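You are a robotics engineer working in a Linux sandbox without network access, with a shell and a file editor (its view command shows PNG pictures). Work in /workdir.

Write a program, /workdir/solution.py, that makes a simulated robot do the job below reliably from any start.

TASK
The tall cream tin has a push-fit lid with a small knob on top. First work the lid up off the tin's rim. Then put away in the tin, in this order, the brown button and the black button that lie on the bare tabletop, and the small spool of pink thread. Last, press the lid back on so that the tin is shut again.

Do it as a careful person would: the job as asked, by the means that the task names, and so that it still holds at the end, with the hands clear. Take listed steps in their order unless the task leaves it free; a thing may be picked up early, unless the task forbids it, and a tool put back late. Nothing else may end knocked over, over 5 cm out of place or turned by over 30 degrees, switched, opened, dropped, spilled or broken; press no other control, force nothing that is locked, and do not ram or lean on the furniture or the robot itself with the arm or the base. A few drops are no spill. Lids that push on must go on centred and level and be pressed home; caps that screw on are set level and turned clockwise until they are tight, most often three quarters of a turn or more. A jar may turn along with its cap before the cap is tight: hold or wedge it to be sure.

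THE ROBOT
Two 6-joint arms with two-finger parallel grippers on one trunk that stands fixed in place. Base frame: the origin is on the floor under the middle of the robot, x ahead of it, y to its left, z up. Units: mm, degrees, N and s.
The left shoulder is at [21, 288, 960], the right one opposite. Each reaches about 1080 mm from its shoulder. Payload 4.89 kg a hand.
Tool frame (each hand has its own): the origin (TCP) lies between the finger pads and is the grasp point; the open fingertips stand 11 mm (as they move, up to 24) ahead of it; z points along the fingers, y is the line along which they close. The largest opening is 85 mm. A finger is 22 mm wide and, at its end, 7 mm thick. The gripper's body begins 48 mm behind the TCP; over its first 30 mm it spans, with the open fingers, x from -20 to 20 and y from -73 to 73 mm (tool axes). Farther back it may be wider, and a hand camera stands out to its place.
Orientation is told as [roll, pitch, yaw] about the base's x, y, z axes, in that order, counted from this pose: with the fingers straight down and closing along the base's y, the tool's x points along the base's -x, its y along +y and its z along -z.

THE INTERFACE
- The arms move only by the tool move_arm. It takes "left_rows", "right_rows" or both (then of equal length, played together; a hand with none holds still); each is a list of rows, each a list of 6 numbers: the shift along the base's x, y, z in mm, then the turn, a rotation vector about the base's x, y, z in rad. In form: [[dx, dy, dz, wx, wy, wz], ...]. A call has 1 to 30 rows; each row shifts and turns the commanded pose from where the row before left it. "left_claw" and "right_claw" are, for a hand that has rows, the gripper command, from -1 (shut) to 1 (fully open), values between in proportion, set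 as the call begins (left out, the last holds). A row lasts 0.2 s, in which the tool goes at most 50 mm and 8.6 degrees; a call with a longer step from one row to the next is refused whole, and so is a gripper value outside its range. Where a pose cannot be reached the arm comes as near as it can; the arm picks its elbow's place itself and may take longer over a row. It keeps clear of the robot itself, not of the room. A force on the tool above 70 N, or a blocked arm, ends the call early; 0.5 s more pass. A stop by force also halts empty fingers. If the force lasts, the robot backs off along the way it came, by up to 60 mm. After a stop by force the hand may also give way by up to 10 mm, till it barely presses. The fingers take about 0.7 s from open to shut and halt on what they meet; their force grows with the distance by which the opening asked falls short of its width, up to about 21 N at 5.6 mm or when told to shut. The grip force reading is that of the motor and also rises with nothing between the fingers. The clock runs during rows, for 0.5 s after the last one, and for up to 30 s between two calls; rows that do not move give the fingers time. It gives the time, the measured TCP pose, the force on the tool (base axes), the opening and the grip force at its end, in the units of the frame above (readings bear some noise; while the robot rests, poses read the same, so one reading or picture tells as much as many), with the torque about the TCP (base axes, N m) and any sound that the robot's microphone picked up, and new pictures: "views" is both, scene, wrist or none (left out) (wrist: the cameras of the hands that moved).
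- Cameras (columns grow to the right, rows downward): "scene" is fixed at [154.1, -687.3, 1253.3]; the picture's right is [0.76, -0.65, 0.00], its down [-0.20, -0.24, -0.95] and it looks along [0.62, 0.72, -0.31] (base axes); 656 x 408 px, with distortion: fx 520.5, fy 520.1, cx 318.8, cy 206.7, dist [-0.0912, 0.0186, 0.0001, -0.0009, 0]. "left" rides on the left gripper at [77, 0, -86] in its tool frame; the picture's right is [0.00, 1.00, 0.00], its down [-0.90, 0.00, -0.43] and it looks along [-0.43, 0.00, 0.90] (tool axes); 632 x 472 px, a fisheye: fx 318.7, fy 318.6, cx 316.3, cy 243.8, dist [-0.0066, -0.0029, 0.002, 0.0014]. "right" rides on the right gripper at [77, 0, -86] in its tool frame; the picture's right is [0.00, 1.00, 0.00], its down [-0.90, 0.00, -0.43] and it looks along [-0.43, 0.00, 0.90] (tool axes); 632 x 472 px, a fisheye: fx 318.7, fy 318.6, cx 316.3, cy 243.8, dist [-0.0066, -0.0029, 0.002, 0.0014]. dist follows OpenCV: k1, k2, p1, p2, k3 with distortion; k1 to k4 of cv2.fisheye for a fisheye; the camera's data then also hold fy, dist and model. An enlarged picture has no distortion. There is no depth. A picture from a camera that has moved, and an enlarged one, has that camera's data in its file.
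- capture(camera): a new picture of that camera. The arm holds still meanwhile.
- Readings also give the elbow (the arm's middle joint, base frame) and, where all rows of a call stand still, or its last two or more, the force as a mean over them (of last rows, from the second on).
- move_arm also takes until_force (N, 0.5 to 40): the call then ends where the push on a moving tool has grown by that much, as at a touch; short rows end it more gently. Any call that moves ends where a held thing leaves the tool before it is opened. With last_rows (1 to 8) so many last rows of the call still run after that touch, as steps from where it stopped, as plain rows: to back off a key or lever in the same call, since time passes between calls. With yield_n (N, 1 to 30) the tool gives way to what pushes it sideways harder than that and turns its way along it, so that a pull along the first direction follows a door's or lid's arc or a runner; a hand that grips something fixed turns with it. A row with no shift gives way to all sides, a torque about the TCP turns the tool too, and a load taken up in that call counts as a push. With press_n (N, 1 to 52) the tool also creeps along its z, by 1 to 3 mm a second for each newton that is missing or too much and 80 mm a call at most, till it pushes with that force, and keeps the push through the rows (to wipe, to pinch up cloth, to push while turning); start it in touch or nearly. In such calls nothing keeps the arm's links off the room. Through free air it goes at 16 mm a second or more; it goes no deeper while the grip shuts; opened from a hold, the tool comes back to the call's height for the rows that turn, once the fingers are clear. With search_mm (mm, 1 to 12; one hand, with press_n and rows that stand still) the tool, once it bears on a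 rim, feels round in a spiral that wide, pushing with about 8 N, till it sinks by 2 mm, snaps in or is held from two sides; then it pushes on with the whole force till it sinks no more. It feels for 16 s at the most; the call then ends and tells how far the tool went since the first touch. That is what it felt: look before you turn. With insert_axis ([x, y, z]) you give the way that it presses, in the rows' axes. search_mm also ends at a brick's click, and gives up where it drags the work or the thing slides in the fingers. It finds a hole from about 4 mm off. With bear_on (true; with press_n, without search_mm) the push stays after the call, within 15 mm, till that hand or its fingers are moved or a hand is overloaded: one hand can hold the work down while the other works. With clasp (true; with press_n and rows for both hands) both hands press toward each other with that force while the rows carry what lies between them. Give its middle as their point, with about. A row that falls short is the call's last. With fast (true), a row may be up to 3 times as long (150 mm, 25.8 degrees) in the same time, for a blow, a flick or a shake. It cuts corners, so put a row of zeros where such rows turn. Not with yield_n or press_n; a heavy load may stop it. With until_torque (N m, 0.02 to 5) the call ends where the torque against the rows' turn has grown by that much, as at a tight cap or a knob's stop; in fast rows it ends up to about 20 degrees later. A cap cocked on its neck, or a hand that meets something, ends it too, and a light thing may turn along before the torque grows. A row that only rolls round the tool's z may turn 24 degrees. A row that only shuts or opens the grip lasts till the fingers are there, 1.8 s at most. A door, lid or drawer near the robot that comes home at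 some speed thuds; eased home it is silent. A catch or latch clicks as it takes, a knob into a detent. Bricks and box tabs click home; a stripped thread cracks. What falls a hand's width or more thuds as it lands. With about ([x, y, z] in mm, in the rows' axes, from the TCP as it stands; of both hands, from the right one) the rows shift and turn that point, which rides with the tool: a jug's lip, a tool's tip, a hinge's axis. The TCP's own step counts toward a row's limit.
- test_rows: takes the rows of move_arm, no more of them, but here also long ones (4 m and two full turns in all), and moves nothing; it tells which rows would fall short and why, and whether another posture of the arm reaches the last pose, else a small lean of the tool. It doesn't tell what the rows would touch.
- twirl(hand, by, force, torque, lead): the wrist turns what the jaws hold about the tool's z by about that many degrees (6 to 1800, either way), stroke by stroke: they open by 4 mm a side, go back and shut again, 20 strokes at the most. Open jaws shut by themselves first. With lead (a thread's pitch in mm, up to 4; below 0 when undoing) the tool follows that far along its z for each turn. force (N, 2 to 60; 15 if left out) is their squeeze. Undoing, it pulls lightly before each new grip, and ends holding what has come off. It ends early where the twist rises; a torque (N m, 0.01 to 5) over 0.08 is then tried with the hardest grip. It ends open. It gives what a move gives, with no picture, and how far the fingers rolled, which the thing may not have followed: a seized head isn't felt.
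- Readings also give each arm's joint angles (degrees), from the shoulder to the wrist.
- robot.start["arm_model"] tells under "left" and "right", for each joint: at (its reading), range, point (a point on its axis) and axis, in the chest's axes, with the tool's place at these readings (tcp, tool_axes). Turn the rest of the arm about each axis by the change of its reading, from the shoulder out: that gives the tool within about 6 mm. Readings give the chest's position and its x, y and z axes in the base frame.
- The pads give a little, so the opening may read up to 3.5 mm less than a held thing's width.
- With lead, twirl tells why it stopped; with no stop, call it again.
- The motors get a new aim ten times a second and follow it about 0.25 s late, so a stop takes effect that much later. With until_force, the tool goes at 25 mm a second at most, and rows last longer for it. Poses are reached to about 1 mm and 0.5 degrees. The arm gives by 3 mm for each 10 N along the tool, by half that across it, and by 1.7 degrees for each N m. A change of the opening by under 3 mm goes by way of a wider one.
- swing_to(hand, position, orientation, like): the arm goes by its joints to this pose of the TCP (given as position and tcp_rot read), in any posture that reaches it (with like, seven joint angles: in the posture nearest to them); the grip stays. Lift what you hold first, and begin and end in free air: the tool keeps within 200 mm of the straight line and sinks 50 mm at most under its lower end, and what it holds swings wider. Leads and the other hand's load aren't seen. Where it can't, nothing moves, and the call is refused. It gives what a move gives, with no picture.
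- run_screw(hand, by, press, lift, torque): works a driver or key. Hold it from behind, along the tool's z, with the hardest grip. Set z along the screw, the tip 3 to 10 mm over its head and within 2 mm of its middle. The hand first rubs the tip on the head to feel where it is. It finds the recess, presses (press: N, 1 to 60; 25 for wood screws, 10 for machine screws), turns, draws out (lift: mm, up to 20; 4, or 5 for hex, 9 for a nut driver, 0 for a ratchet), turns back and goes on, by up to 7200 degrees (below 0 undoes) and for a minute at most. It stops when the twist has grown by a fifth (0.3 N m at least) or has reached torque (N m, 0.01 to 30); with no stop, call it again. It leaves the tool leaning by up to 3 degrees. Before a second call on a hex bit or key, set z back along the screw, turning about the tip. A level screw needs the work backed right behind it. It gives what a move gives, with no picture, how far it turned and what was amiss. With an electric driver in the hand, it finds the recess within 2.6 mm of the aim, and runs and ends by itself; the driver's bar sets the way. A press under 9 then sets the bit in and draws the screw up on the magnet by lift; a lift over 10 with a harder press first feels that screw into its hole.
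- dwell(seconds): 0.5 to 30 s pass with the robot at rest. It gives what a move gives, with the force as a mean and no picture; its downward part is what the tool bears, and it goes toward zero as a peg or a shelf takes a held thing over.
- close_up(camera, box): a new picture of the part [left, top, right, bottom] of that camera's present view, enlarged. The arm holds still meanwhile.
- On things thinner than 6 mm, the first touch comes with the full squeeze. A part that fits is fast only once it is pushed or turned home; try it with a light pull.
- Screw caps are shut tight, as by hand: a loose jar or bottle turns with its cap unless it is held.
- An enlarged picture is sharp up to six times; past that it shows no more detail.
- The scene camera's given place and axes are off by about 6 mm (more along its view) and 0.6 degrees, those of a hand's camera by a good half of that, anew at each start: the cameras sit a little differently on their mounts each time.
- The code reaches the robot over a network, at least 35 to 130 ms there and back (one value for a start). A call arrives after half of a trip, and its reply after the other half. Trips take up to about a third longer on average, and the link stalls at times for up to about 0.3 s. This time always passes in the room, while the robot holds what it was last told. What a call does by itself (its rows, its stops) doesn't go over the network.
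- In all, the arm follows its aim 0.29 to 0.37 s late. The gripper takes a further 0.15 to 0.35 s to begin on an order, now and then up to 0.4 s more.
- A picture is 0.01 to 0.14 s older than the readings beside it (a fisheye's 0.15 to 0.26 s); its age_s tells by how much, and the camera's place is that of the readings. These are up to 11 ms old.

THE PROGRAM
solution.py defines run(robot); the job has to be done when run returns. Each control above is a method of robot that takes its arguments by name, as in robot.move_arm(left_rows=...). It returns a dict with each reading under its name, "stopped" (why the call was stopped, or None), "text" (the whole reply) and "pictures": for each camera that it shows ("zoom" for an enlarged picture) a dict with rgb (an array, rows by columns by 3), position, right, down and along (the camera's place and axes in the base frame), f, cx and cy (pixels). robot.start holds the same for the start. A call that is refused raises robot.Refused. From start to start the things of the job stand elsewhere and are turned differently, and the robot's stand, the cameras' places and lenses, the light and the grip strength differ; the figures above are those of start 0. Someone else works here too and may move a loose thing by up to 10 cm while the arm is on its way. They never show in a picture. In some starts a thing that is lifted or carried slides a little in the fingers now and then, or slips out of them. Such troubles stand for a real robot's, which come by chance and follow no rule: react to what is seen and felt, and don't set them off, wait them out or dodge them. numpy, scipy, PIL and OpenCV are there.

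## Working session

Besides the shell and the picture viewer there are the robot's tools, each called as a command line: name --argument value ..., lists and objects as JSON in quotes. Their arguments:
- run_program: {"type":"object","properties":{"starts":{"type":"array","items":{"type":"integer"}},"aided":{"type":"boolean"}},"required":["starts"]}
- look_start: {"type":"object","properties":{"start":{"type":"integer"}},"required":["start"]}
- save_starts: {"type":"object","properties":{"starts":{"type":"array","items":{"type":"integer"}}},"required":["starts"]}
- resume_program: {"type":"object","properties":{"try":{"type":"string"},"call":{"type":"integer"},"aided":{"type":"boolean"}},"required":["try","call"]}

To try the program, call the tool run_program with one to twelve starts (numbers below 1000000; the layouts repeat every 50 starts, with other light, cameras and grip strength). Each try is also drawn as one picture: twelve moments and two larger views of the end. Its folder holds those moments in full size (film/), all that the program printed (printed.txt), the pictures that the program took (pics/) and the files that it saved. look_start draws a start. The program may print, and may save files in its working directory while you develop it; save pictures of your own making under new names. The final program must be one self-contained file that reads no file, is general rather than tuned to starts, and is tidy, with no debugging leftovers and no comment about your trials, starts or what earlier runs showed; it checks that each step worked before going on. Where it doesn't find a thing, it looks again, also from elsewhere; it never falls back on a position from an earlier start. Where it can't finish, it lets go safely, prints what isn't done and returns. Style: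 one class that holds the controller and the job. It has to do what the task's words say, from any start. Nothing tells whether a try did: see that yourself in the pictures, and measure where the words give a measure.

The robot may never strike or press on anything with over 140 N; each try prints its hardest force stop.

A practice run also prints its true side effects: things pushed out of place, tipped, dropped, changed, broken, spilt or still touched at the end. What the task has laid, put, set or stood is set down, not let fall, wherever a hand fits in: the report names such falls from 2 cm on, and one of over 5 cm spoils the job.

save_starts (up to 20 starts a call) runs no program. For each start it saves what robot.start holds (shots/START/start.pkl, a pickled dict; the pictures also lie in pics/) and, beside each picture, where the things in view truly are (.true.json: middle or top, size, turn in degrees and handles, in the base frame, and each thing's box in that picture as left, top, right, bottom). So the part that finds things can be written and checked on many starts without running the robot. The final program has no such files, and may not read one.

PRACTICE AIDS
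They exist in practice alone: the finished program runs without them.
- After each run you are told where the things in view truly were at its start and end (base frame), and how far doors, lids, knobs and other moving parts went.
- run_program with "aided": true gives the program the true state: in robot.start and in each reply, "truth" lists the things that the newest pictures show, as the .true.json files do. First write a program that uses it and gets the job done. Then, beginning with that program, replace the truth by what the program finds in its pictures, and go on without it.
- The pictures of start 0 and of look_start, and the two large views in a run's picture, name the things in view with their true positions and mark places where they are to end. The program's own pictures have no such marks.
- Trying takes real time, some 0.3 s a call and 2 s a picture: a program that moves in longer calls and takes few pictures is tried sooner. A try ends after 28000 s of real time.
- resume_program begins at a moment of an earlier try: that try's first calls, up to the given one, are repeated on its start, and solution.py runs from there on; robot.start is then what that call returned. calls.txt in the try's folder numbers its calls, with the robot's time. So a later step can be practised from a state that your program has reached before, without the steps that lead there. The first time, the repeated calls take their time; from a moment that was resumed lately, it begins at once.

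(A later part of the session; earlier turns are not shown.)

```bash
cd /workdir && sed -n 1,420p solution.py
```

```text
"""Open the tin, put two buttons and a spool into it, and press its lid back on.

Everything is found with the hand cameras. Lengths are in mm, angles in degrees, all in the base frame.
A hand's pose is (x, y, z, yaw, lean x, lean y); a thing's pose is (x, y, z, lean x, lean y).
"""
from types import SimpleNamespace

import cv2
import numpy as np
from scipy import ndimage
from scipy.optimize import least_squares, minimize
from scipy.spatial.transform import Rotation

# The robot.
SIDE = {"left": 1, "right": -1}
OTHER = {"left": "right", "right": "left"}
ARM_BASE = {"left": np.array([60.0, 420.0, 960.0]), "right": np.array([60.0, -420.0, 960.0])}
LONGEST_STRETCH = 803.0
DOWN = np.diag([-1.0, 1.0, -1.0])
CAMERA_PLACE = np.array([76.5, 0.0, -86.5])
CAMERA_AXES = Rotation.from_euler("xyz", [-25.5, 0, 90], degrees=True).as_matrix()

# The table and the things. A shape is a list of rings (radius, height).
TABLE = 760.0
WORK_MIDDLE, WORK_HALF = (860, -30), (270, 610)
RIM = TABLE + 135
LID_HOME = RIM - 14
TRANSIT = RIM + 80
TIN = [(53, 0), (53, 135)]
MOUTH = [(52.2, 135)]
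LID = [(56, 0.5), (55.4, 15), (53, 19.5), (48, 23), (11, 27)]
BRIM = [(55.5, 0)]
KNOB = [(9, 35.5), (10.7, 38), (10.6, 41), (9, 43.3)]
KNOB_MIDDLE, KNOB_TOP = 39.0, 44.0
LID_LEAN = 31.0  # of a lid that rests on its knob and its shoulder
BUTTON = [(10.2, 0.4), (10.8, 2), (10.2, 3.6)]
SPOOL = [(14, -21.5), (14, 21.5)]
SPOOL_PARTS = [[(14, -21.5), (14, -17)], [(13, -17), (13, 17)], [(14, 17), (14, 21.5)]]
SHAPES = {"tin": [TIN], "lid": [LID, KNOB], "spool": [SPOOL], "brown button": [BUTTON], "black button": [BUTTON]}
ORDER = ("brown button", "black button", "spool")


# ---------------------------------------------------------------- geometry

def ways(count):
    """Level unit vectors, evenly spread."""
    return direction(np.arange(count) * 360 / count)


def direction(angle):
    return np.stack([np.cos(np.radians(angle)), np.sin(np.radians(angle))], -1)


def angle_of(way):
    return np.degrees(np.arctan2(way[..., 1], way[..., 0]))


def distance(a, b):
    """The level distance between places or poses."""
    return np.linalg.norm(np.asarray(a)[..., :2] - np.asarray(b)[..., :2], axis=-1)


def raised(pose, by):
    return pose + by * np.eye(np.shape(pose)[-1])[2]


def leaning(lean):
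    """The rotation that swings a downward axis toward (lean x, lean y)."""
    return Rotation.from_rotvec(np.asarray(lean) @ [[0, -1.0, 0], [1, 0, 0]], degrees=True)


def alike(a, b):
    """Whether two poses of a thing are about the same."""
    return distance(a, b) < 15 and abs(leaning(a[3:]).apply([0, 0, 1]) @ leaning(b[3:]).apply([0, 0, 1])) > 0.96


def tool_axes(pose):
    spin = Rotation.from_rotvec(pose[..., 3:4] * [0, 0, 1], degrees=True)
    return (leaning(pose[..., 4:]) * spin).as_matrix() @ DOWN


def pose_from(hand, place, turn):
    """The poses of a hand at these places, turned from upright by these rotations."""
    along = turn.apply([0, 0, -1])
    aside = np.linalg.norm(along[..., :2], axis=-1, keepdims=True) + 1e-9
    lean = along[..., :2] / aside * np.degrees(np.arctan2(aside, -along[..., 2:]))
    yaw, bearing = (leaning(lean).inv() * turn).as_rotvec(degrees=True)[..., 2:], heading(hand, place)[..., None]
    return np.concatenate([place, (yaw - bearing + 180) % 360 - 180 + bearing, lean], -1)


def backed(pose, by):
    """A hand's pose, drawn back along the fingers."""
    return np.r_[pose[:3] - by * tool_axes(pose)[:, 2], pose[3:]]


def hand_pose(point, yaw, tilt, offset=(0, 0, 0)):
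    """The poses, tilted about the closing line, that bring an offset in the tool frame to a point."""
    yaw, tilt, _ = np.broadcast_arrays(yaw, tilt, np.asarray(point)[..., 0])
    pose = np.concatenate([np.zeros(yaw.shape + (3,)), yaw[..., None], tilt[..., None] * direction(yaw)], -1)
    pose[..., :3] = point - (tool_axes(pose) @ np.asarray(offset, float)[..., None])[..., 0]
    return pose


def heading(hand, point):
    """The bearing of a point from an arm's base."""
    return angle_of(np.asarray(point)[..., :2] - ARM_BASE[hand][:2])


def in_reach(hand, pose):
    """Whether the upper arm and the forearm span the way to the wrist in these poses."""
    along = tool_axes(pose)[..., 2]
    wrist = pose[..., :3] - 242 * along
    swing = heading(hand, wrist) + SIDE[hand] * np.degrees(np.arcsin(134 / distance(wrist, ARM_BASE[hand])))
    across = direction(swing + 90) @ np.eye(2, 3)
    link = np.cross(along, across)
    link *= 100 / np.linalg.norm(link, axis=-1, keepdims=True)
    return np.linalg.norm(wrist - link + SIDE[hand] * 134 * across - ARM_BASE[hand], axis=-1) <= LONGEST_STRETCH


def leant_to_reach(hand, poses):
    """These poses, with the hand leaning outward as far as each one needs."""
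    poses = np.array(poses, float)
    for _ in range(80):
        short = ~in_reach(hand, poses)
        if not short.any():
            break
        poses[..., 4:] += 0.5 * short[..., None] * direction(heading(hand, poses))
    return poses


def tip_reach(width):
    """How far the fingertips stand ahead of the TCP at this opening."""
    return np.sqrt(57.5 ** 2 - (0.485 * (width - 10)) ** 2) - 33.4


def pad_point(width, tilt, over):
    """The middle, in the tool frame, of a level line across the pads, so far over their lowest corner."""
    sine, cosine = np.sin(np.radians(abs(tilt))), np.cos(np.radians(tilt))
    inward = np.clip((over - 0.8) / (2 * sine + 1e-9), 3, 11)
    return np.stack([np.sign(tilt) * (11 - inward), 0 * tilt, tip_reach(width) - (over - inward * sine) / cosine], -1)


def finger_balls(width):
    """The fingers and their links, as rows of (x, y, z, radius) in the tool frame."""
    tip, half = tip_reach(width), width / 2
    balls = [(x, half + 3.5, tip - back, 4) for x in (-7.5, 0, 7.5) for back in (4, 12, 20, 28)]
    balls += [(x, half + 9, tip - back, 5) for x in (-7, 7) for back in (17, 24, 31)]
    balls += [(x, half + 8, tip - 38, 9) for x in (-4, 4)] + [(x, 7, -58, 10) for x in (-10, 10)]
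    joints = [(half + 12, tip - 44), (half + 26, tip - 51), (56 + width / 12, -64 - width / 3.6)]
    for start, end in zip(joints, joints[1:]):
        balls += [(x, y, z, 9) for x in (-5, 5) for y, z in np.linspace(start, end, 5)]
    balls += [(x, y, z, 10) for x in (-10, 10) for y, z in np.linspace((half + 4, tip - 50), (16, -62), 4)]
    return np.vstack([balls, np.multiply(balls, [1, -1, 1, 1])])


def hand_balls(width):
    """The fingers, with the gripper's body and the camera."""
    body = [(*38 * way, -88, 11) for way in ways(16)] + [(0, 0, z, 48) for z in (-110, -135, -160, -190)]
    return np.vstack([finger_balls(width), body, [(50, 0, -100, 24), (80, 0, -94, 26)]])


def carried(balls, pose):
    """Where the centres of balls on a hand are, in each of some poses."""
    return pose[..., None, :3] + balls[:, :3] @ np.swapaxes(tool_axes(pose), -1, -2)


def body_points(shape, pose, count=72):
    """Points on the rings of a shape in this pose."""
    points = np.vstack([np.c_[radius * ways(count), np.full(count, height)] for radius, height in shape])
    return leaning(pose[3:]).apply(points) + pose[:3]


def level_grid(middle, half, step, height):
    """Points on a level patch, as an array of rows by columns by 3."""
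    xs, ys = (np.arange(m - h, m + h, step) for m, h in zip(middle[:2], np.broadcast_to(half, 2)))
    return np.stack(np.broadcast_arrays(xs[:, None], ys, float(height)), -1)


# ---------------------------------------------------------------- pictures

def lens_view(shot, mount, place=np.zeros(3), axes=np.eye(3)):
    """A shot as a view. mount is how far the camera sits off its given place (x, y, z, roll)."""
    picture = shot.picture
    roll = Rotation.from_euler("z", mount[3], degrees=True).as_matrix()
    return SimpleNamespace(rgb=picture["rgb"].astype(np.float32), eye=place + axes @ (CAMERA_PLACE + mount[:3]),
                           axes=axes @ CAMERA_AXES @ roll, focal=np.array([picture["f"], picture["fy"]]),
                           centre=np.array([picture["cx"], picture["cy"]]), dist=picture["dist"])


def room_view(shot, mount):
    """A shot as a view in the base frame, with the hand and the lens's rim blanked out."""
    view = lens_view(shot, mount, shot.pose[:3], tool_axes(shot.pose))
    balls = finger_balls(shot.width)
    centres = carried(balls, shot.pose)
    sizes = 1.1 * (balls[:, 3] + 1) * view.focal[0] / np.linalg.norm(centres - view.eye, axis=1) + 1
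    for pixel, size in zip(project(view, centres), sizes):
        cv2.circle(view.rgb, (int(pixel[0]), int(pixel[1])), int(size), [np.nan] * 3, -1)
    rows, columns = np.indices(view.rgb.shape[:2])
    right, down = (columns - view.centre[0]) / view.focal[0], (rows - view.centre[1]) / view.focal[1]
    view.rgb[(np.hypot(right, down) > 1.05) | (down > 0.52)] = np.nan
    return view


def project(view, points):
    """The pixels at which a fisheye view shows these points."""
    local = (points - view.eye) @ view.axes
    aside = np.hypot(local[..., 0], local[..., 1]) + 1e-9
    angle = np.arctan2(aside, local[..., 2])
    bent = angle * np.polyval([*view.dist[::-1], 1], np.minimum(angle, 1.6) ** 2)
    return local[..., :2] * (bent / aside)[..., None] * view.focal + view.centre


def sample(view, points):
    """The colours that a view shows at an array of points; NaN where they are hidden."""
    pixels = project(view, points).astype(np.float32)
    return cv2.remap(view.rgb, pixels, None, cv2.INTER_LINEAR, borderValue=[np.nan] * 3)


def fill_hull(image, pixels, value):
    cv2.fillConvexPoly(image, cv2.convexHull(np.round(pixels * 16).astype(np.int32)), value, shift=4)


def without(view, things):
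    """A copy of a view in which these things (poses by name) are blanked out."""
    rgb = view.rgb.copy()
    for name, pose in things.items():
        for shape in SHAPES[name]:
            grown = [(radius + 2, height) for radius, height in shape]
            fill_hull(rgb, project(view, body_points(grown, pose)), [np.nan] * 3)
    return SimpleNamespace(**{**vars(view), "rgb": rgb})


def facing(views, point):
    """Those views that show a point from well above it, nearest first."""
    views = [view for view in views if distance(view.eye, point) < 1.5 * (view.eye[2] - point[2])
             and np.isfinite(sample(view, level_grid(point, 12, 4, point[2]))).mean() > 0.5]
    return sorted(views, key=lambda view: np.linalg.norm(view.eye - point[:3]))


def darkness(rgb):
    return -np.log(rgb.mean(-1) + 10)


def warmth(rgb):
    return np.log((rgb[..., 0] + 6) / (rgb[..., 2] + 6))


def pinkness(rgb):
    red, green, blue = np.moveaxis(np.log(rgb + 6), -1, 0)
    return np.minimum(red - green, 2 * (blue - green) + 0.4)


def edginess(rgb):
    """Whether an edge runs near each cell of a picture, from 0 to 1."""
    slope = np.hypot(*np.gradient(darkness(rgb))) + 2 * np.hypot(*np.gradient(warmth(rgb)))
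    return np.where(np.isnan(slope), np.nan, ndimage.maximum_filter(np.nan_to_num(slope / 0.1).clip(0, 1), 5))


def mean_of(maps):
    """The mean of several views' maps, over those views that show each place."""
    return np.nansum(maps, 0) / np.maximum(np.isfinite(maps).sum(0), 1)


def best_of(found, least):
    """The best of some (score, pose) pairs, if its score is high enough."""
    score, pose = max(found, key=lambda entry: entry[0], default=(0, None))
    return pose if score > least else None


def find_discs(views, grid, quality, inner, outer, least):
    """Places on a grid where a quality of the colour is higher on an inner ring than on an outer, best first."""
    step = grid[0, 1, 1] - grid[0, 0, 1]
    maps = []
    for view in views:
        layer = quality(sample(view, grid))
        rings = [[cv2.warpAffine(layer, np.c_[np.eye(2), radius * way / step], layer.shape[::-1], borderValue=np.nan)
                  for way in ways(16)] for radius in (inner, outer)]
        drops = np.sort(np.subtract(*rings), 0)
        seen = np.isfinite(drops).sum(0)
        weakest = np.take_along_axis(drops, 3 * seen[None] // 8, 0)[0]
        maps.append(np.where(seen > 8, np.maximum(weakest, 0), np.nan))
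    support = np.minimum(np.isfinite(maps).sum(0) + 1, 4) / min(len(views) + 1, 4)
    score = ndimage.gaussian_filter(mean_of(maps) * support, 1)
    peak = (score == ndimage.maximum_filter(score, 11)) & (score > least)
    return grid[peak][np.argsort(-score[peak])][:8]


def fit_outline(view, shape, pose, slack=(50, 50, 0.01, 0.01, 0.01), reach=6):
    """Fit a round body to the edges in a view; slack tells how free each figure of its pose is.

    Returns the pose, and the share of the outline in view that lies on an edge.
    """
    outward, start = ways(72), np.array(pose, float)
    height = start[2] + shape[0][1]
    pixel = np.linalg.norm(view.eye - [*start[:2], height]) / view.focal[0]
    along = np.arange(-reach - 4 * pixel, reach + 4 * pixel, pixel / 3)

    def outline(pose):
        rays = body_points(shape, pose) - view.eye
        flat = view.eye[:2] + rays[:, :2] * (height - view.eye[2]) / rays[:, 2:]
        return flat[np.argmax(flat @ outward.T, 0)]

    def edges(points):
        line = points[:, None] + along[:, None] * outward[:, None]
        rgb = np.log(sample(view, np.dstack([line, np.full(line.shape[:2], height)])) + 40)
        slope = np.linalg.norm(ndimage.gaussian_filter1d(rgb, 1.5, 1, order=1, truncate=2.5), axis=-1)
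        return np.nan_to_num(slope), np.isfinite(slope[:, abs(along) < 2 * pixel]).all(1)

    def misses(figures):
        pose, blur = figures[:5], figures[5]
        return np.r_[((outline(pose) * outward).sum(1) - found)[sharp] / pixel + blur, (pose - start) / slack, blur]

    pose, rows = start.copy(), np.arange(len(outward))
    shifts = level_grid([0, 0], reach, pixel / 1.5, 0)[..., :2].reshape(-1, 2)
    shifts = shifts[np.linalg.norm(shifts, axis=1) < reach]
    votes = np.sqrt(edges(outline(pose))[0])[rows, np.searchsorted(along, shifts @ outward.T)].sum(1)
    pose[:2] += shifts[np.argmax(votes)]
    for window in (4 * pixel, 2.5 * pixel):
        points = outline(pose)
        slope, seen = edges(points)
        best = np.argmax(slope * (abs(along) < window), 1).clip(1, len(along) - 2)
        before, top, after = (slope[rows, best + i] for i in (-1, 0, 1))
        sharp = seen & (top > 0.005) & (top >= before) & (top > after)
        offset = along[best] + pixel / 6 * (before - after) / np.minimum(before + after - 2 * top, -1e-9)
        found = (points * outward).sum(1) + offset
        fit = least_squares(misses, np.r_[pose, 0], loss="soft_l1", f_scale=0.4, x_scale=np.minimum([*slack, 1], 1))
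        pose = fit.x[:5]
    return pose, (abs(fit.fun[:-6]) < 1.2).sum() / max(seen.sum(), 30)


def rate_lid(view, place):
    """Fit the lid's knob near a place. Returns the lid's pose, and how much the rest looks like the lid."""
    pose, share = fit_outline(view, KNOB, np.r_[place[:2], place[2] - KNOB_MIDDLE, 0, 0])
    rings = [(5, 44), (8, 43), (24, 26), (33, 25), (42, 24)]
    rgb = sample(view, np.array([body_points([ring], pose) for ring in rings]))
    knob, dome = (part[np.isfinite(part[..., 0])] for part in (rgb[:2], rgb[2:]))
    if len(knob) < 40 or len(dome) < 60:
        return pose, 0
    dark, warm = darkness(dome), warmth(dome)
    plain = np.mean((abs(dark - np.median(dark)) < 0.3) & (abs(warm - np.median(warm)) < 0.1))
    rim = fit_outline(view, LID, pose, reach=4)[1]
    signs = [share / 0.7, plain / 0.5, (rim / 0.6) ** 2, (np.median(warmth(knob)) - np.median(warm)) / 0.4]
    return pose, np.clip(signs, 0, 1).prod() * (1 + 0.1 * rim)


def fit_overturned_lid(views, place):
    """Fit the brim of the lid, as it rests on its knob, to some views. Returns how well it matches, and the pose."""
    fits = []
    for lean in [(0, 0), *LID_LEAN / 2 * ways(8), *LID_LEAN * ways(16)]:
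        poses, shares = zip(*[fit_outline(view, BRIM, np.r_[place, lean], (50, 50, 0.01, 1, 1), 16) for view in views])
        pose = np.mean(poses, 0)
        spread = abs(poses - pose).max(0)
        pose[3:] -= 180 * direction(angle_of(pose[3:]))
        fits.append((np.mean(shares) - 0.05 * np.hypot(*spread[:2]) - 0.02 * np.hypot(*spread[3:]), pose))
    return max(fits, key=lambda fit: fit[0])


def rate_button(view, place, table):
    """Fit a button near a place. Returns its pose, how much it is like one on bare table, and how brown it is."""
    pose, share = fit_outline(view, BUTTON, np.r_[place[:2], TABLE, 0, 0])
    rings = np.array([body_points([ring], pose, 32) for ring in [(7, 3), (9, 3), (13.5, 2), (19, 0), (25, 0), (31, 0)]])
    rgb = np.where(look_up(table, table.edge, rings)[..., None] > 4, sample(view, rings), np.nan)
    dark, warm = darkness(rgb), warmth(rgb)
    if np.isfinite(dark[1] - dark[2]).sum() < 12 or np.isnan(dark[3:]).all():
        return pose, 0, 0
    inner, around = np.fmax(dark[0], dark[1]), dark[3:][np.isfinite(dark[3:])]
    plain = np.percentile(around, 30)
    step, depth = np.nanmedian(inner - dark[2]), np.nanmedian(inner) - plain
    score = share * np.mean(abs(around - plain) < 0.35) * np.clip(step / max(0.9 * depth, 0.6), 0, 1) ** 2
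    return pose, score, np.nanmedian(warm[:2]) - np.nanmedian(warm[3:])


def fit_spool(views, middle):
    """Fit the spool, standing or lying, to the pink and wood colours round a place.

    Returns its pose and how well it matches, up to 1.
    """
    crops = []
    for view in views:
        corner = project(view, middle) - 70
        rgb = cv2.warpAffine(view.rgb, np.c_[np.eye(2), -corner], (140, 140), borderValue=[np.nan] * 3)
        glare = rgb[..., 1] > 244
        table = np.nanpercentile(rgb, 70, (0, 1)) + 1
        rgb = rgb * table.mean() / table
        pink = np.clip((pinkness(rgb) - 0.17) * 10, np.where(glare, -0.15, -1), 1)
        yellow = (rgb[..., 0] - rgb[..., 2]) / 12
        wood = np.clip(yellow - np.where(glare, 0.7, 1.7), np.where(glare, -0.15, -1), 1)
        gains = [0 * pink, np.minimum(wood, 0.5 - pink), pink, -np.maximum(pink, (yellow - 3).clip(0, 0.7))]
        crops.append((view, corner, np.nan_to_num(gains)))

    def match(pose):
        parts = [body_points(part, pose, 16) for part in SPOOL_PARTS]
        halo = body_points([(21, -28), (21, 28)], pose, 12)
        gain, weight = np.zeros(4), np.ones(4)
        for view, corner, gains in crops:
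            labels = np.zeros((140, 140), np.uint8)
            fill_hull(labels, project(view, halo) - corner, 3)
            above = leaning(pose[3:]).apply([0, 0, 1]) @ (view.eye - pose[:3])
            for index in (0, 1, 2) if above > 17 else (2, 1, 0) if above < -17 else (1, 0, 2):
                fill_hull(labels, project(view, parts[index]) - corner, 1 + index % 2)
            values = np.take_along_axis(gains, labels[None], 0).ravel()
            gain += np.bincount(labels.ravel(), values, 4)
            weight += np.bincount(labels.ravel(), 0.3 + 0.7 * abs(values), 4)
        return gain, weight

    def pose_of(figures, lying):
        return np.r_[figures[:2], TABLE + (14 if lying else 21.5), 90 * lying * direction(4 * figures[2])]

    fits = []
    for lying, turn in [(False, 0), (True, 0), (True, 11), (True, 22), (True, 34)]:
        simplex = np.r_[middle[:2], turn] + np.vstack([np.zeros(3), 5 * np.eye(3)])
        fit = minimize(lambda figures: -match(pose_of(figures, lying))[0].sum(), simplex[0], method="Nelder-Mead",
                       options={"initial_simplex": simplex, "xatol": 0.4, "fatol": 10, "maxfev": 90})
        fits.append((fit.fun, pose_of(fit.x, lying)))
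    pose = min(fits, key=lambda fit: fit[0])[1]
    gain, weight = match(pose)
    return pose, (gain.sum() + np.minimum(gain[1:], 0).sum()) / weight[1:3].sum()


def finger_edges(width):
```

```bash
cd /workdir && sed -n 420,820p solution.py
```

```text
def finger_edges(width):
    """Points on those edges of the fingertips that a hand camera sees, and the way out from each."""
    tip, half = tip_reach(width) - 3.9, width / 2
    edges = []
    for side in (-1, 1):
        edges += [(11, side * (half + y), tip, 1, 0, 1) for y in (1.3, 2.5, 3.7, 4.9)]
        edges += [(x, side * (half - 0.65), tip, 0, -side, 0) for x in (-5, -2, 1, 4)]
        edges += [(-11, side * (half + 0.3), tip - back, 0, -side, 0) for back in (8, 13, 18, 23)]
        edges += [(11, side * (half + 6.75), tip - back, 0, side, 0) for back in (2, 4, 6)]
    return np.hsplit(np.array(edges, float), 2)


def fit_mount(shots):
    """How a hand camera sits on its mount, from the dark fingertips in its shots."""
    models = [finger_edges(shot.width) for shot in shots]
    trials = np.stack(np.meshgrid(*[np.arange(-15, 15.1)] * 3), -1).reshape(-1, 1, 3)
    contrast = 0
    for shot, (points, out) in zip(shots, models):
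        view = lens_view(shot, np.zeros(4))
        step = sample(view, points + 0.8 * out - trials) - sample(view, points - 0.8 * out - trials)
        contrast = contrast + np.nan_to_num(step).mean((1, 2))

    def misses(mount):
        return np.concatenate([((project(lens_view(shot, mount), points) - edge) * way).sum(1)
                               for shot, points, edge, way in found] + [mount / [20, 20, 20, 1]])

    mount = np.r_[trials[np.argmax(contrast), 0], 0]
    for reach in (1.8, 1.0):
        along, found = np.linspace(-reach, reach, 31), []
        for shot, (points, out) in zip(shots, models):
            view = lens_view(shot, mount)
            grey = sample(view, points[:, None] + along[:, None] * out[:, None]).mean(-1)
            weight = np.maximum(np.gradient(grey, axis=1), 0) ** 2 + 1e-9
            edge = project(view, points + (weight @ along / weight.sum(1))[:, None] * out)
            way = project(view, points + 0.1 * out) - project(view, points)
            clear = grey[:, -1] - grey[:, 0] > 50
            found.append((shot, points[clear], edge[clear], (way / np.linalg.norm(way, axis=1)[:, None])[clear]))
        mount = least_squares(misses, mount, loss="cauchy", f_scale=0.5).x
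    return mount


def map_table(views):
    """How far each place of the work area is from the table's edge and from what else is on it."""
    grid, bright, unlike = level_grid(WORK_MIDDLE, WORK_HALF, 3, TABLE), [], []
    for view in views:
        rgb = ndimage.gaussian_filter(sample(view, grid), (0.7, 0.7, 0), truncate=2)
        dark, warm = darkness(rgb), warmth(rgb)
        shade = dark - np.nanpercentile(dark, 15)
        rough = np.hypot(*np.gradient(dark)) + np.hypot(*np.gradient(warm))
        tint = abs(warm - np.median(warm[shade < 0.3]))
        bright.append(np.exp(-shade))
        unlike.append(np.where(np.isnan(rough), np.nan, (rough > 0.15) | (tint > 0.28) | (shade > 2)))
    labels, sizes = patches(ndimage.binary_opening(mean_of(bright) > 0.65, iterations=3))
    table = np.zeros(labels.shape, np.uint8)
    fill_hull(table, np.argwhere(labels == np.argmax(sizes))[:, ::-1], 1)
    labels, sizes = patches((mean_of(unlike) > 0.5) & ndimage.binary_erosion(table, iterations=4))
    return SimpleNamespace(grid=grid, edge=3 * ndimage.distance_transform_edt(np.pad(table, 1))[1:-1, 1:-1],
                           clutter=3 * ndimage.distance_transform_edt(sizes[labels] < 110))


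def patches(mask):
    """The connected patches of a mask: each cell's label, and each label's size."""
    labels = ndimage.label(mask)[0]
    return labels, np.bincount(labels.ravel(), mask.ravel())


def look_up(table, layer, points):
    """A layer of the table's map at these points."""
    cells = np.round((np.asarray(points)[..., :2] - table.grid[0, 0, :2]) / 3).astype(int)
    cells = cells.clip(0, np.subtract(layer.shape, 1))
    return layer[cells[..., 0], cells[..., 1]]


# ---------------------------------------------------------------- the job

class TinJob:
    """Drives both arms through the job."""

    def __init__(self, robot):
        self.robot = robot
        self.reading = robot.start
        self.mounts = {}  # how far each hand's camera sits off its given place
        self.table = None  # the map of the table
        self.at = {}  # the last known pose of each thing, by name
        self.load = None  # the grasp of the thing that is held
        self.missed = []  # the poses in which a grasp has just failed
        self.latched = True  # whether the lid is fast on the tin, by its last sound
        self.covered = 0  # how much of the tin's floor is covered, in square mm
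        self.brown_from = 0.4  # the tint above which a button counts as brown
        self.to_do = ["take the lid off", *(f"put the {name} into the tin" for name in ORDER), "press the lid on"]

    def run(self):
        try:
            self.survey()
            self.open_tin()
            self.to_do.pop(0)
            for name in ORDER:
                self.put_away(name)
                self.to_do.pop(0)
            self.shut_tin()
            self.to_do.pop(0)
        except Exception as trouble:  # Whatever went wrong, the hands must let go and clear away.
            print(f"Stopped: {trouble}. Not done: {'; '.join(self.to_do)}.")
            self.let_go()
        for hand in SIDE:
            self.rest(hand)
        if not self.to_do:
            print("Done: both buttons and the spool are in the tin, and its lid is pressed home.")

    # Moving

    def pose(self, hand):
        """The hand's measured pose."""
        turn = Rotation.from_euler("xyz", self.reading[f"{hand}_tcp_rot"], degrees=True)
        return pose_from(hand, np.array(self.reading[f"{hand}_position"], float), turn)

    def width(self, hand):
        return self.reading[f"{hand}_width"]

    def play(self, hand, rows, width=None, **options):
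        """Play rows on one hand, and listen for the lid's snap or pop. False if they were cut short."""
        if width is not None:
            options[f"{hand}_claw"] = float(np.clip(width / 42.5 - 1, -1, 1))
        for first in range(0, len(rows), 30):
            self.reading = self.robot.move_arm(**{f"{hand}_rows": rows[first:first + 30].tolist()}, **options)
            heard = str(self.reading.get("heard"))
            if "snap" in heard or "pop" in heard:
                self.latched = heard.rfind("snap") > heard.rfind("pop")
            if self.reading["stopped"]:
                return False
        return True

    def move(self, hand, goal, step=40, width=None, **options):
        """Go straight to a pose, by so many mm a row. False if the hand was stopped on the way."""
        start = self.pose(hand)
        count = int(np.linalg.norm(goal[:3] - start[:3]) / step) + 1
        while True:
            poses = np.vstack([start, leant_to_reach(hand, np.linspace(start, goal, count + 1)[1:])])
            axes = tool_axes(poses)
            turns = Rotation.from_matrix(axes[1:] @ np.swapaxes(axes[:-1], 1, 2)).as_rotvec()
            if np.degrees(np.linalg.norm(turns, axis=1)).max() < 8 or count > 80:
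                break
            count += 1
        if self.play(hand, np.c_[np.diff(poses[:, :3], axis=0), turns], width, **options):
            return True
        late_notice = self.load is None and "held thing" in self.reading["stopped"]
        return late_notice and self.move(hand, goal, step, width, **options)

    def settle(self, hand, goal, within):
        """Go to a pose, and correct what is left till the hand is so close to it."""
        for _ in range(6):
            if not self.move(hand, goal, step=15):
                return False
            if distance(self.pose(hand), goal) < within:
                break
        return True

    def rise(self, hand, height=TRANSIT, step=30):
        pose = self.pose(hand)
        return pose[2] > height - 3 or self.move(hand, raised(pose, height - pose[2]), step)

    def travel(self, hand, goal, width=None):
        """Take an empty hand over everything to a pose, with the other arm out of the way."""
        self.rest(OTHER[hand])
        if not (self.rise(hand) and self.move(hand, goal, width=width)):
            raise RuntimeError(f"the {hand} arm was stopped on its way")

    def rest(self, hand):
        goal = hand_pose([470, SIDE[hand] * 480, 1130], 0, 0)
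        if distance(self.pose(hand), goal) > 30:
            self.rise(hand)
            self.move(hand, goal, step=45)

    def touch(self, hand, goal, force=3):
        """Go slowly toward a pose. True if the hand met something on the way."""
        return not self.move(hand, goal, step=4, until_force=force)

    def grip(self, hand, width):
        self.play(hand, np.zeros((4, 6)), width)

    def weight(self, hand):
        self.play(hand, np.zeros((6, 6)))
        return -self.reading[f"{hand}_mean force"][2]

    def holds(self):
        """Whether the load is still between the fingers."""
        if self.load and self.width(self.load.hand) < 0.85 * self.load.width:
            self.grip(self.load.hand, 0)
            self.load.width = self.width(self.load.hand)
            if self.load.width < 1.2:
                self.load = None
        return self.load is not None

    # Seeing

    def shoot(self, hand):
        self.play(hand, np.zeros((1, 6)))
        picture = self.robot.capture(camera=hand)["pictures"][hand]
        return SimpleNamespace(picture=picture, pose=self.pose(hand), width=self.width(hand))

    def look(self, hand):
        return room_view(self.shoot(hand), self.mounts[hand])

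    def sweep(self):
        """Views of the whole work area from both hands. The first sweep also calibrates their cameras."""
        views = []
        for hand, side in SIDE.items():
            shots = []
            for x, y, z, tilt, width in [(800, 320, 1070, -6, 85), (790, 290, 1110, 20, 85),
                                         (790, 90, 1110, 20, 30), (800, 110, 1070, -6, 30)]:
                self.travel(hand, hand_pose([x, side * y, z], 0, tilt), width)
                shots.append(self.shoot(hand))
            if hand not in self.mounts:
                self.mounts[hand] = fit_mount(shots)
            views += [room_view(shot, self.mounts[hand]) for shot in shots]
        return views

    def look_round(self, place, aside=0):
        """Views of a place from two sides, by the nearer hand."""
        hand, views = min(SIDE, key=lambda hand: distance(place, ARM_BASE[hand])), []
        bearing = heading(hand, place)
        for side in (-1, 1):
            spot = place[:2] - aside * direction(bearing + 90 * side)
            way = spot - ARM_BASE[hand][:2]
            spot = ARM_BASE[hand][:2] + way * min(1, 930 / np.linalg.norm(way))
            self.travel(hand, hand_pose([*spot, TRANSIT + 30], bearing + 60 * side, 0), 85)
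            views.append(self.look(hand))
        return views

    def look_into_tin(self, hand):
        """Look down into the open tin. Returns how many square mm more of its floor are covered than before."""
        for _ in range(3):
            tin = self.at["tin"]
            yaw = heading(hand, tin) + 100 * SIDE[hand]
            self.travel(hand, hand_pose([*tin[:2], TRANSIT + 75], yaw, 0, CAMERA_PLACE), 85)
            view = self.look(hand)
            if not self.spot("tin", [view], tin, 125):
                self.search("tin")
            elif distance(self.at["tin"], tin) < 20:
                floor = level_grid(self.at["tin"], 50, 1, TABLE + 3)
                dark = np.where(distance(floor, self.at["tin"]) < 48, darkness(sample(view, floor)), np.nan)
                before = self.covered
                self.covered = ndimage.binary_opening(dark > np.nanmedian(dark) + 0.4, iterations=4).sum()
                return self.covered - before
        raise RuntimeError("the inside of the tin cannot be seen")

    def spot(self, name, views, middle=WORK_MIDDLE, half=WORK_HALF):
        """Look for a thing in these views round a place, and note its pose. False if it isn't seen."""
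        others = {other: pose for other, pose in self.at.items() if SHAPES[other] != SHAPES[name]}
        if name == "tin":
            pose = self.spot_mouth(views, middle, half)
        elif name == "lid":
            pose = self.spot_lid(views, middle, half)
        elif name == "spool":
            pose = self.spot_spool([without(view, others) for view in views], middle, half)
        else:
            pose = self.spot_button(name, [without(view, others) for view in views], middle, half)
        if pose is None:
            return False
        self.at[name] = pose
        if name == "lid" and abs(pose[2] - LID_HOME) < 2:
            self.at["tin"] = np.r_[pose[:2], TABLE, 0, 0]
        return True

    def spot_mouth(self, views, middle, half):
        """The open tin. Away from where it was last seen, more of its rim has to show."""
        last = self.at["tin"]
        places = find_discs(views, level_grid(middle, np.add(half, 60), 2.5, RIM), darkness, 46, 60, 0.1)
        for place, reach in [(np.r_[last[:2], RIM], 8), *((place, 20) for place in places)]:
            fits = [fit_outline(view, MOUTH, np.r_[place[:2], TABLE, 0, 0], reach=reach)
                    for view in facing(views, place)[:3]]
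            good = [pose for pose, share in fits if share > (0.55 if distance(pose, last) < 8 else 0.72)]
            if 2 * len(good) >= max(len(fits), 1):
                return np.mean(good, 0)
        return None

    def spot_lid(self, views, middle, half):
        """The lid may be home on the tin, loose on its rim, or on the table either way up."""
        tin, last, found = self.at.get("tin"), self.at.get("lid"), []
        if tin is None:
            feet = [LID_HOME]
        else:
            feet = [TABLE, *np.linspace(LID_HOME, RIM, 4)] if last is None or self.lid_overturned() else [last[2]]
        for foot in feet:
            area = (middle, half) if foot < LID_HOME - 3 or tin is None else (tin, 125)
            for place in find_discs(views, level_grid(*area, 2, foot + KNOB_MIDDLE), warmth, 6, 18, 0.08):
                ratings = [rate_lid(view, place) for view in facing(views, place)[:3]]
                if ratings:
                    poses, scores = zip(*ratings)
                    found.append((np.median(scores), np.median(poses, 0)))
        pose = best_of(found, 0.45)
        return self.spot_overturned_lid(views, middle, half) if pose is None and tin is not None else pose

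    def spot_overturned_lid(self, views, middle, half):
        views = [without(view, {"tin": self.at["tin"]}) for view in views]
        grid, free = level_grid(middle, half, 3, TABLE + 43), (self.table.clutter > 15) & (self.table.edge > 0)
        for places in (find_discs(views, grid, warmth, 35, 70, 0.02), find_discs(views, grid, edginess, 52, 18, 0.15)):
            for place in places[look_up(self.table, free, places)][:4]:
                near = facing(views, place)[:3]
                if len(near) > 1:
                    match, pose = fit_overturned_lid(near, place)
                    if match > 0.55:
                        return pose
        return None

    def spot_spool(self, views, middle, half):
        last = self.at.get("spool")
        places = [] if last is None else [last[:3]]
        places += [*find_discs(views, level_grid(middle, half, 2, TABLE + 16), pinkness, 5, 30, 0.04)[:3],
                   *raised(find_discs(views, level_grid(middle, half, 2, TABLE + 43), warmth, 9, 22, 0.1)[:3], -22)]
        for place in places:
            near = facing(views, place)[:3]
            if near:
                pose, match = fit_spool(near, place)
                known = last is not None and distance(pose, last) < 10
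                crowded = self.table is not None and look_up(self.table, self.table.clutter, pose) < 25
                if match > (0.2 if known else 0.5 if crowded else 0.25 if len(near) > 1 else 0.42):
                    return pose
        return None

    def spot_button(self, name, views, middle, half):
        """Where both buttons show, the tint half way between theirs is kept to tell brown from black."""
        rated, found = [], []
        for place in find_discs(views, level_grid(middle, half, 2, TABLE + 2), darkness, 8, 16, 0.15):
            ratings = [rate_button(view, place, self.table) for view in facing(views, place)[:3]]
            if ratings:
                poses, scores, tints = zip(*ratings)
                rated.append((np.median(poses, 0), np.median(scores), max(tints)))
        tints = [tint for _, score, tint in rated if score > 0.62]
        if len(views) > 2 and len(tints) == 2 and np.ptp(tints) > 0.3:
            self.brown_from = np.mean(tints)
        for pose, score, tint in rated:
            hue = (tint - self.brown_from) * (1 if name == "brown button" else -1)
            known = [other for other in self.at if distance(pose, self.at[other]) < 8]
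            found.append((score + 4 * min(hue, 0) + (0.25 if name in known else -0.3 if known else 0), pose))
        return best_of(found, 0.62)

    def recheck(self, hand, name):
        """Take a look, and update this thing and those round the hand. False if the thing isn't seen."""
        views, seen = [self.look(hand)], []
        for other in [other for other in SHAPES if other in self.at]:
            covered = other == "tin" and self.lid_on()
            if not covered and distance(self.at[other], self.pose(hand)) < 230:
                if self.spot(other, views, self.at[other], 125):
                    seen.append(other)
        return name in seen

    def lid_on(self):
        return "lid" in self.at and self.at["lid"][2] > LID_HOME - 3

    def lid_overturned(self):
        return "lid" in self.at and np.linalg.norm(self.at["lid"][3:]) > 90

    def search(self, name, near=None):
        """Find a thing anew: round a likely place, then all over the table, then behind the tin."""
        last = self.at.get(name) if name == "tin" else self.at.pop(name, None)
        near = last if near is None else near
        looks = [lambda: self.look_round(near)] * (near is not None) + [self.sweep]
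        looks += [lambda: self.look_round(self.at["tin"], 130)] * ("tin" in self.at)
        looks += [lambda y=y: self.look_round(np.array([WORK_MIDDLE[0], y]), 60) for y in (300, 0, -300)]
        for look in looks:
            views = look()
            if name in ORDER and not self.lid_on():
                self.spot("tin", views, self.at["tin"], 125)
            if self.spot(name, views):
                return
        raise RuntimeError(f"the {name} is nowhere to be seen")

    def survey(self):
        """Find the things, and map the table round them."""
        views = self.sweep()
        for names in (("lid", "spool"), ORDER[:2]):
            for name in names:
                if not self.spot(name, views):
                    self.search(name)
            self.table = map_table([without(view, self.at) for view in views])

    # Planning

    def gaps(self, poses, balls, skip=()):
        """How far balls on a hand keep from the things and from the clutter, in each of these poses."""
        centres = carried(balls, poses)

        def gap(aside, top):
            return (np.hypot(np.maximum(aside, 0), np.maximum(centres[..., 2] - top, 0)) - balls[:, 3]).min(-1)

        things = [np.full(len(poses), 100.0)]
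        for name, pose in self.at.items():
            for shape in SHAPES[name] * (name not in skip):
                points = body_points(shape, pose, 12)
                things.append(gap(distance(centres, pose) - distance(points, pose).max(), points[:, 2].max()))
        return np.min(things, 0), gap(look_up(self.table, self.table.clutter, centres), TABLE + 80)

    def tilt_over_tin(self, hand):
        """The least tilt with which a hand reaches over the tin, with a load that clears the rim."""
        tilts = np.arange(0, 46.0)
        tin = self.at["tin"]
        fine = in_reach(hand, hand_pose([*tin[:2], RIM + 62], heading(hand, tin), tilts, pad_point(21, tilts, 10.5)))
        return tilts[np.argmax(fine)] if fine.any() else 90

    def tin_hand(self):
```

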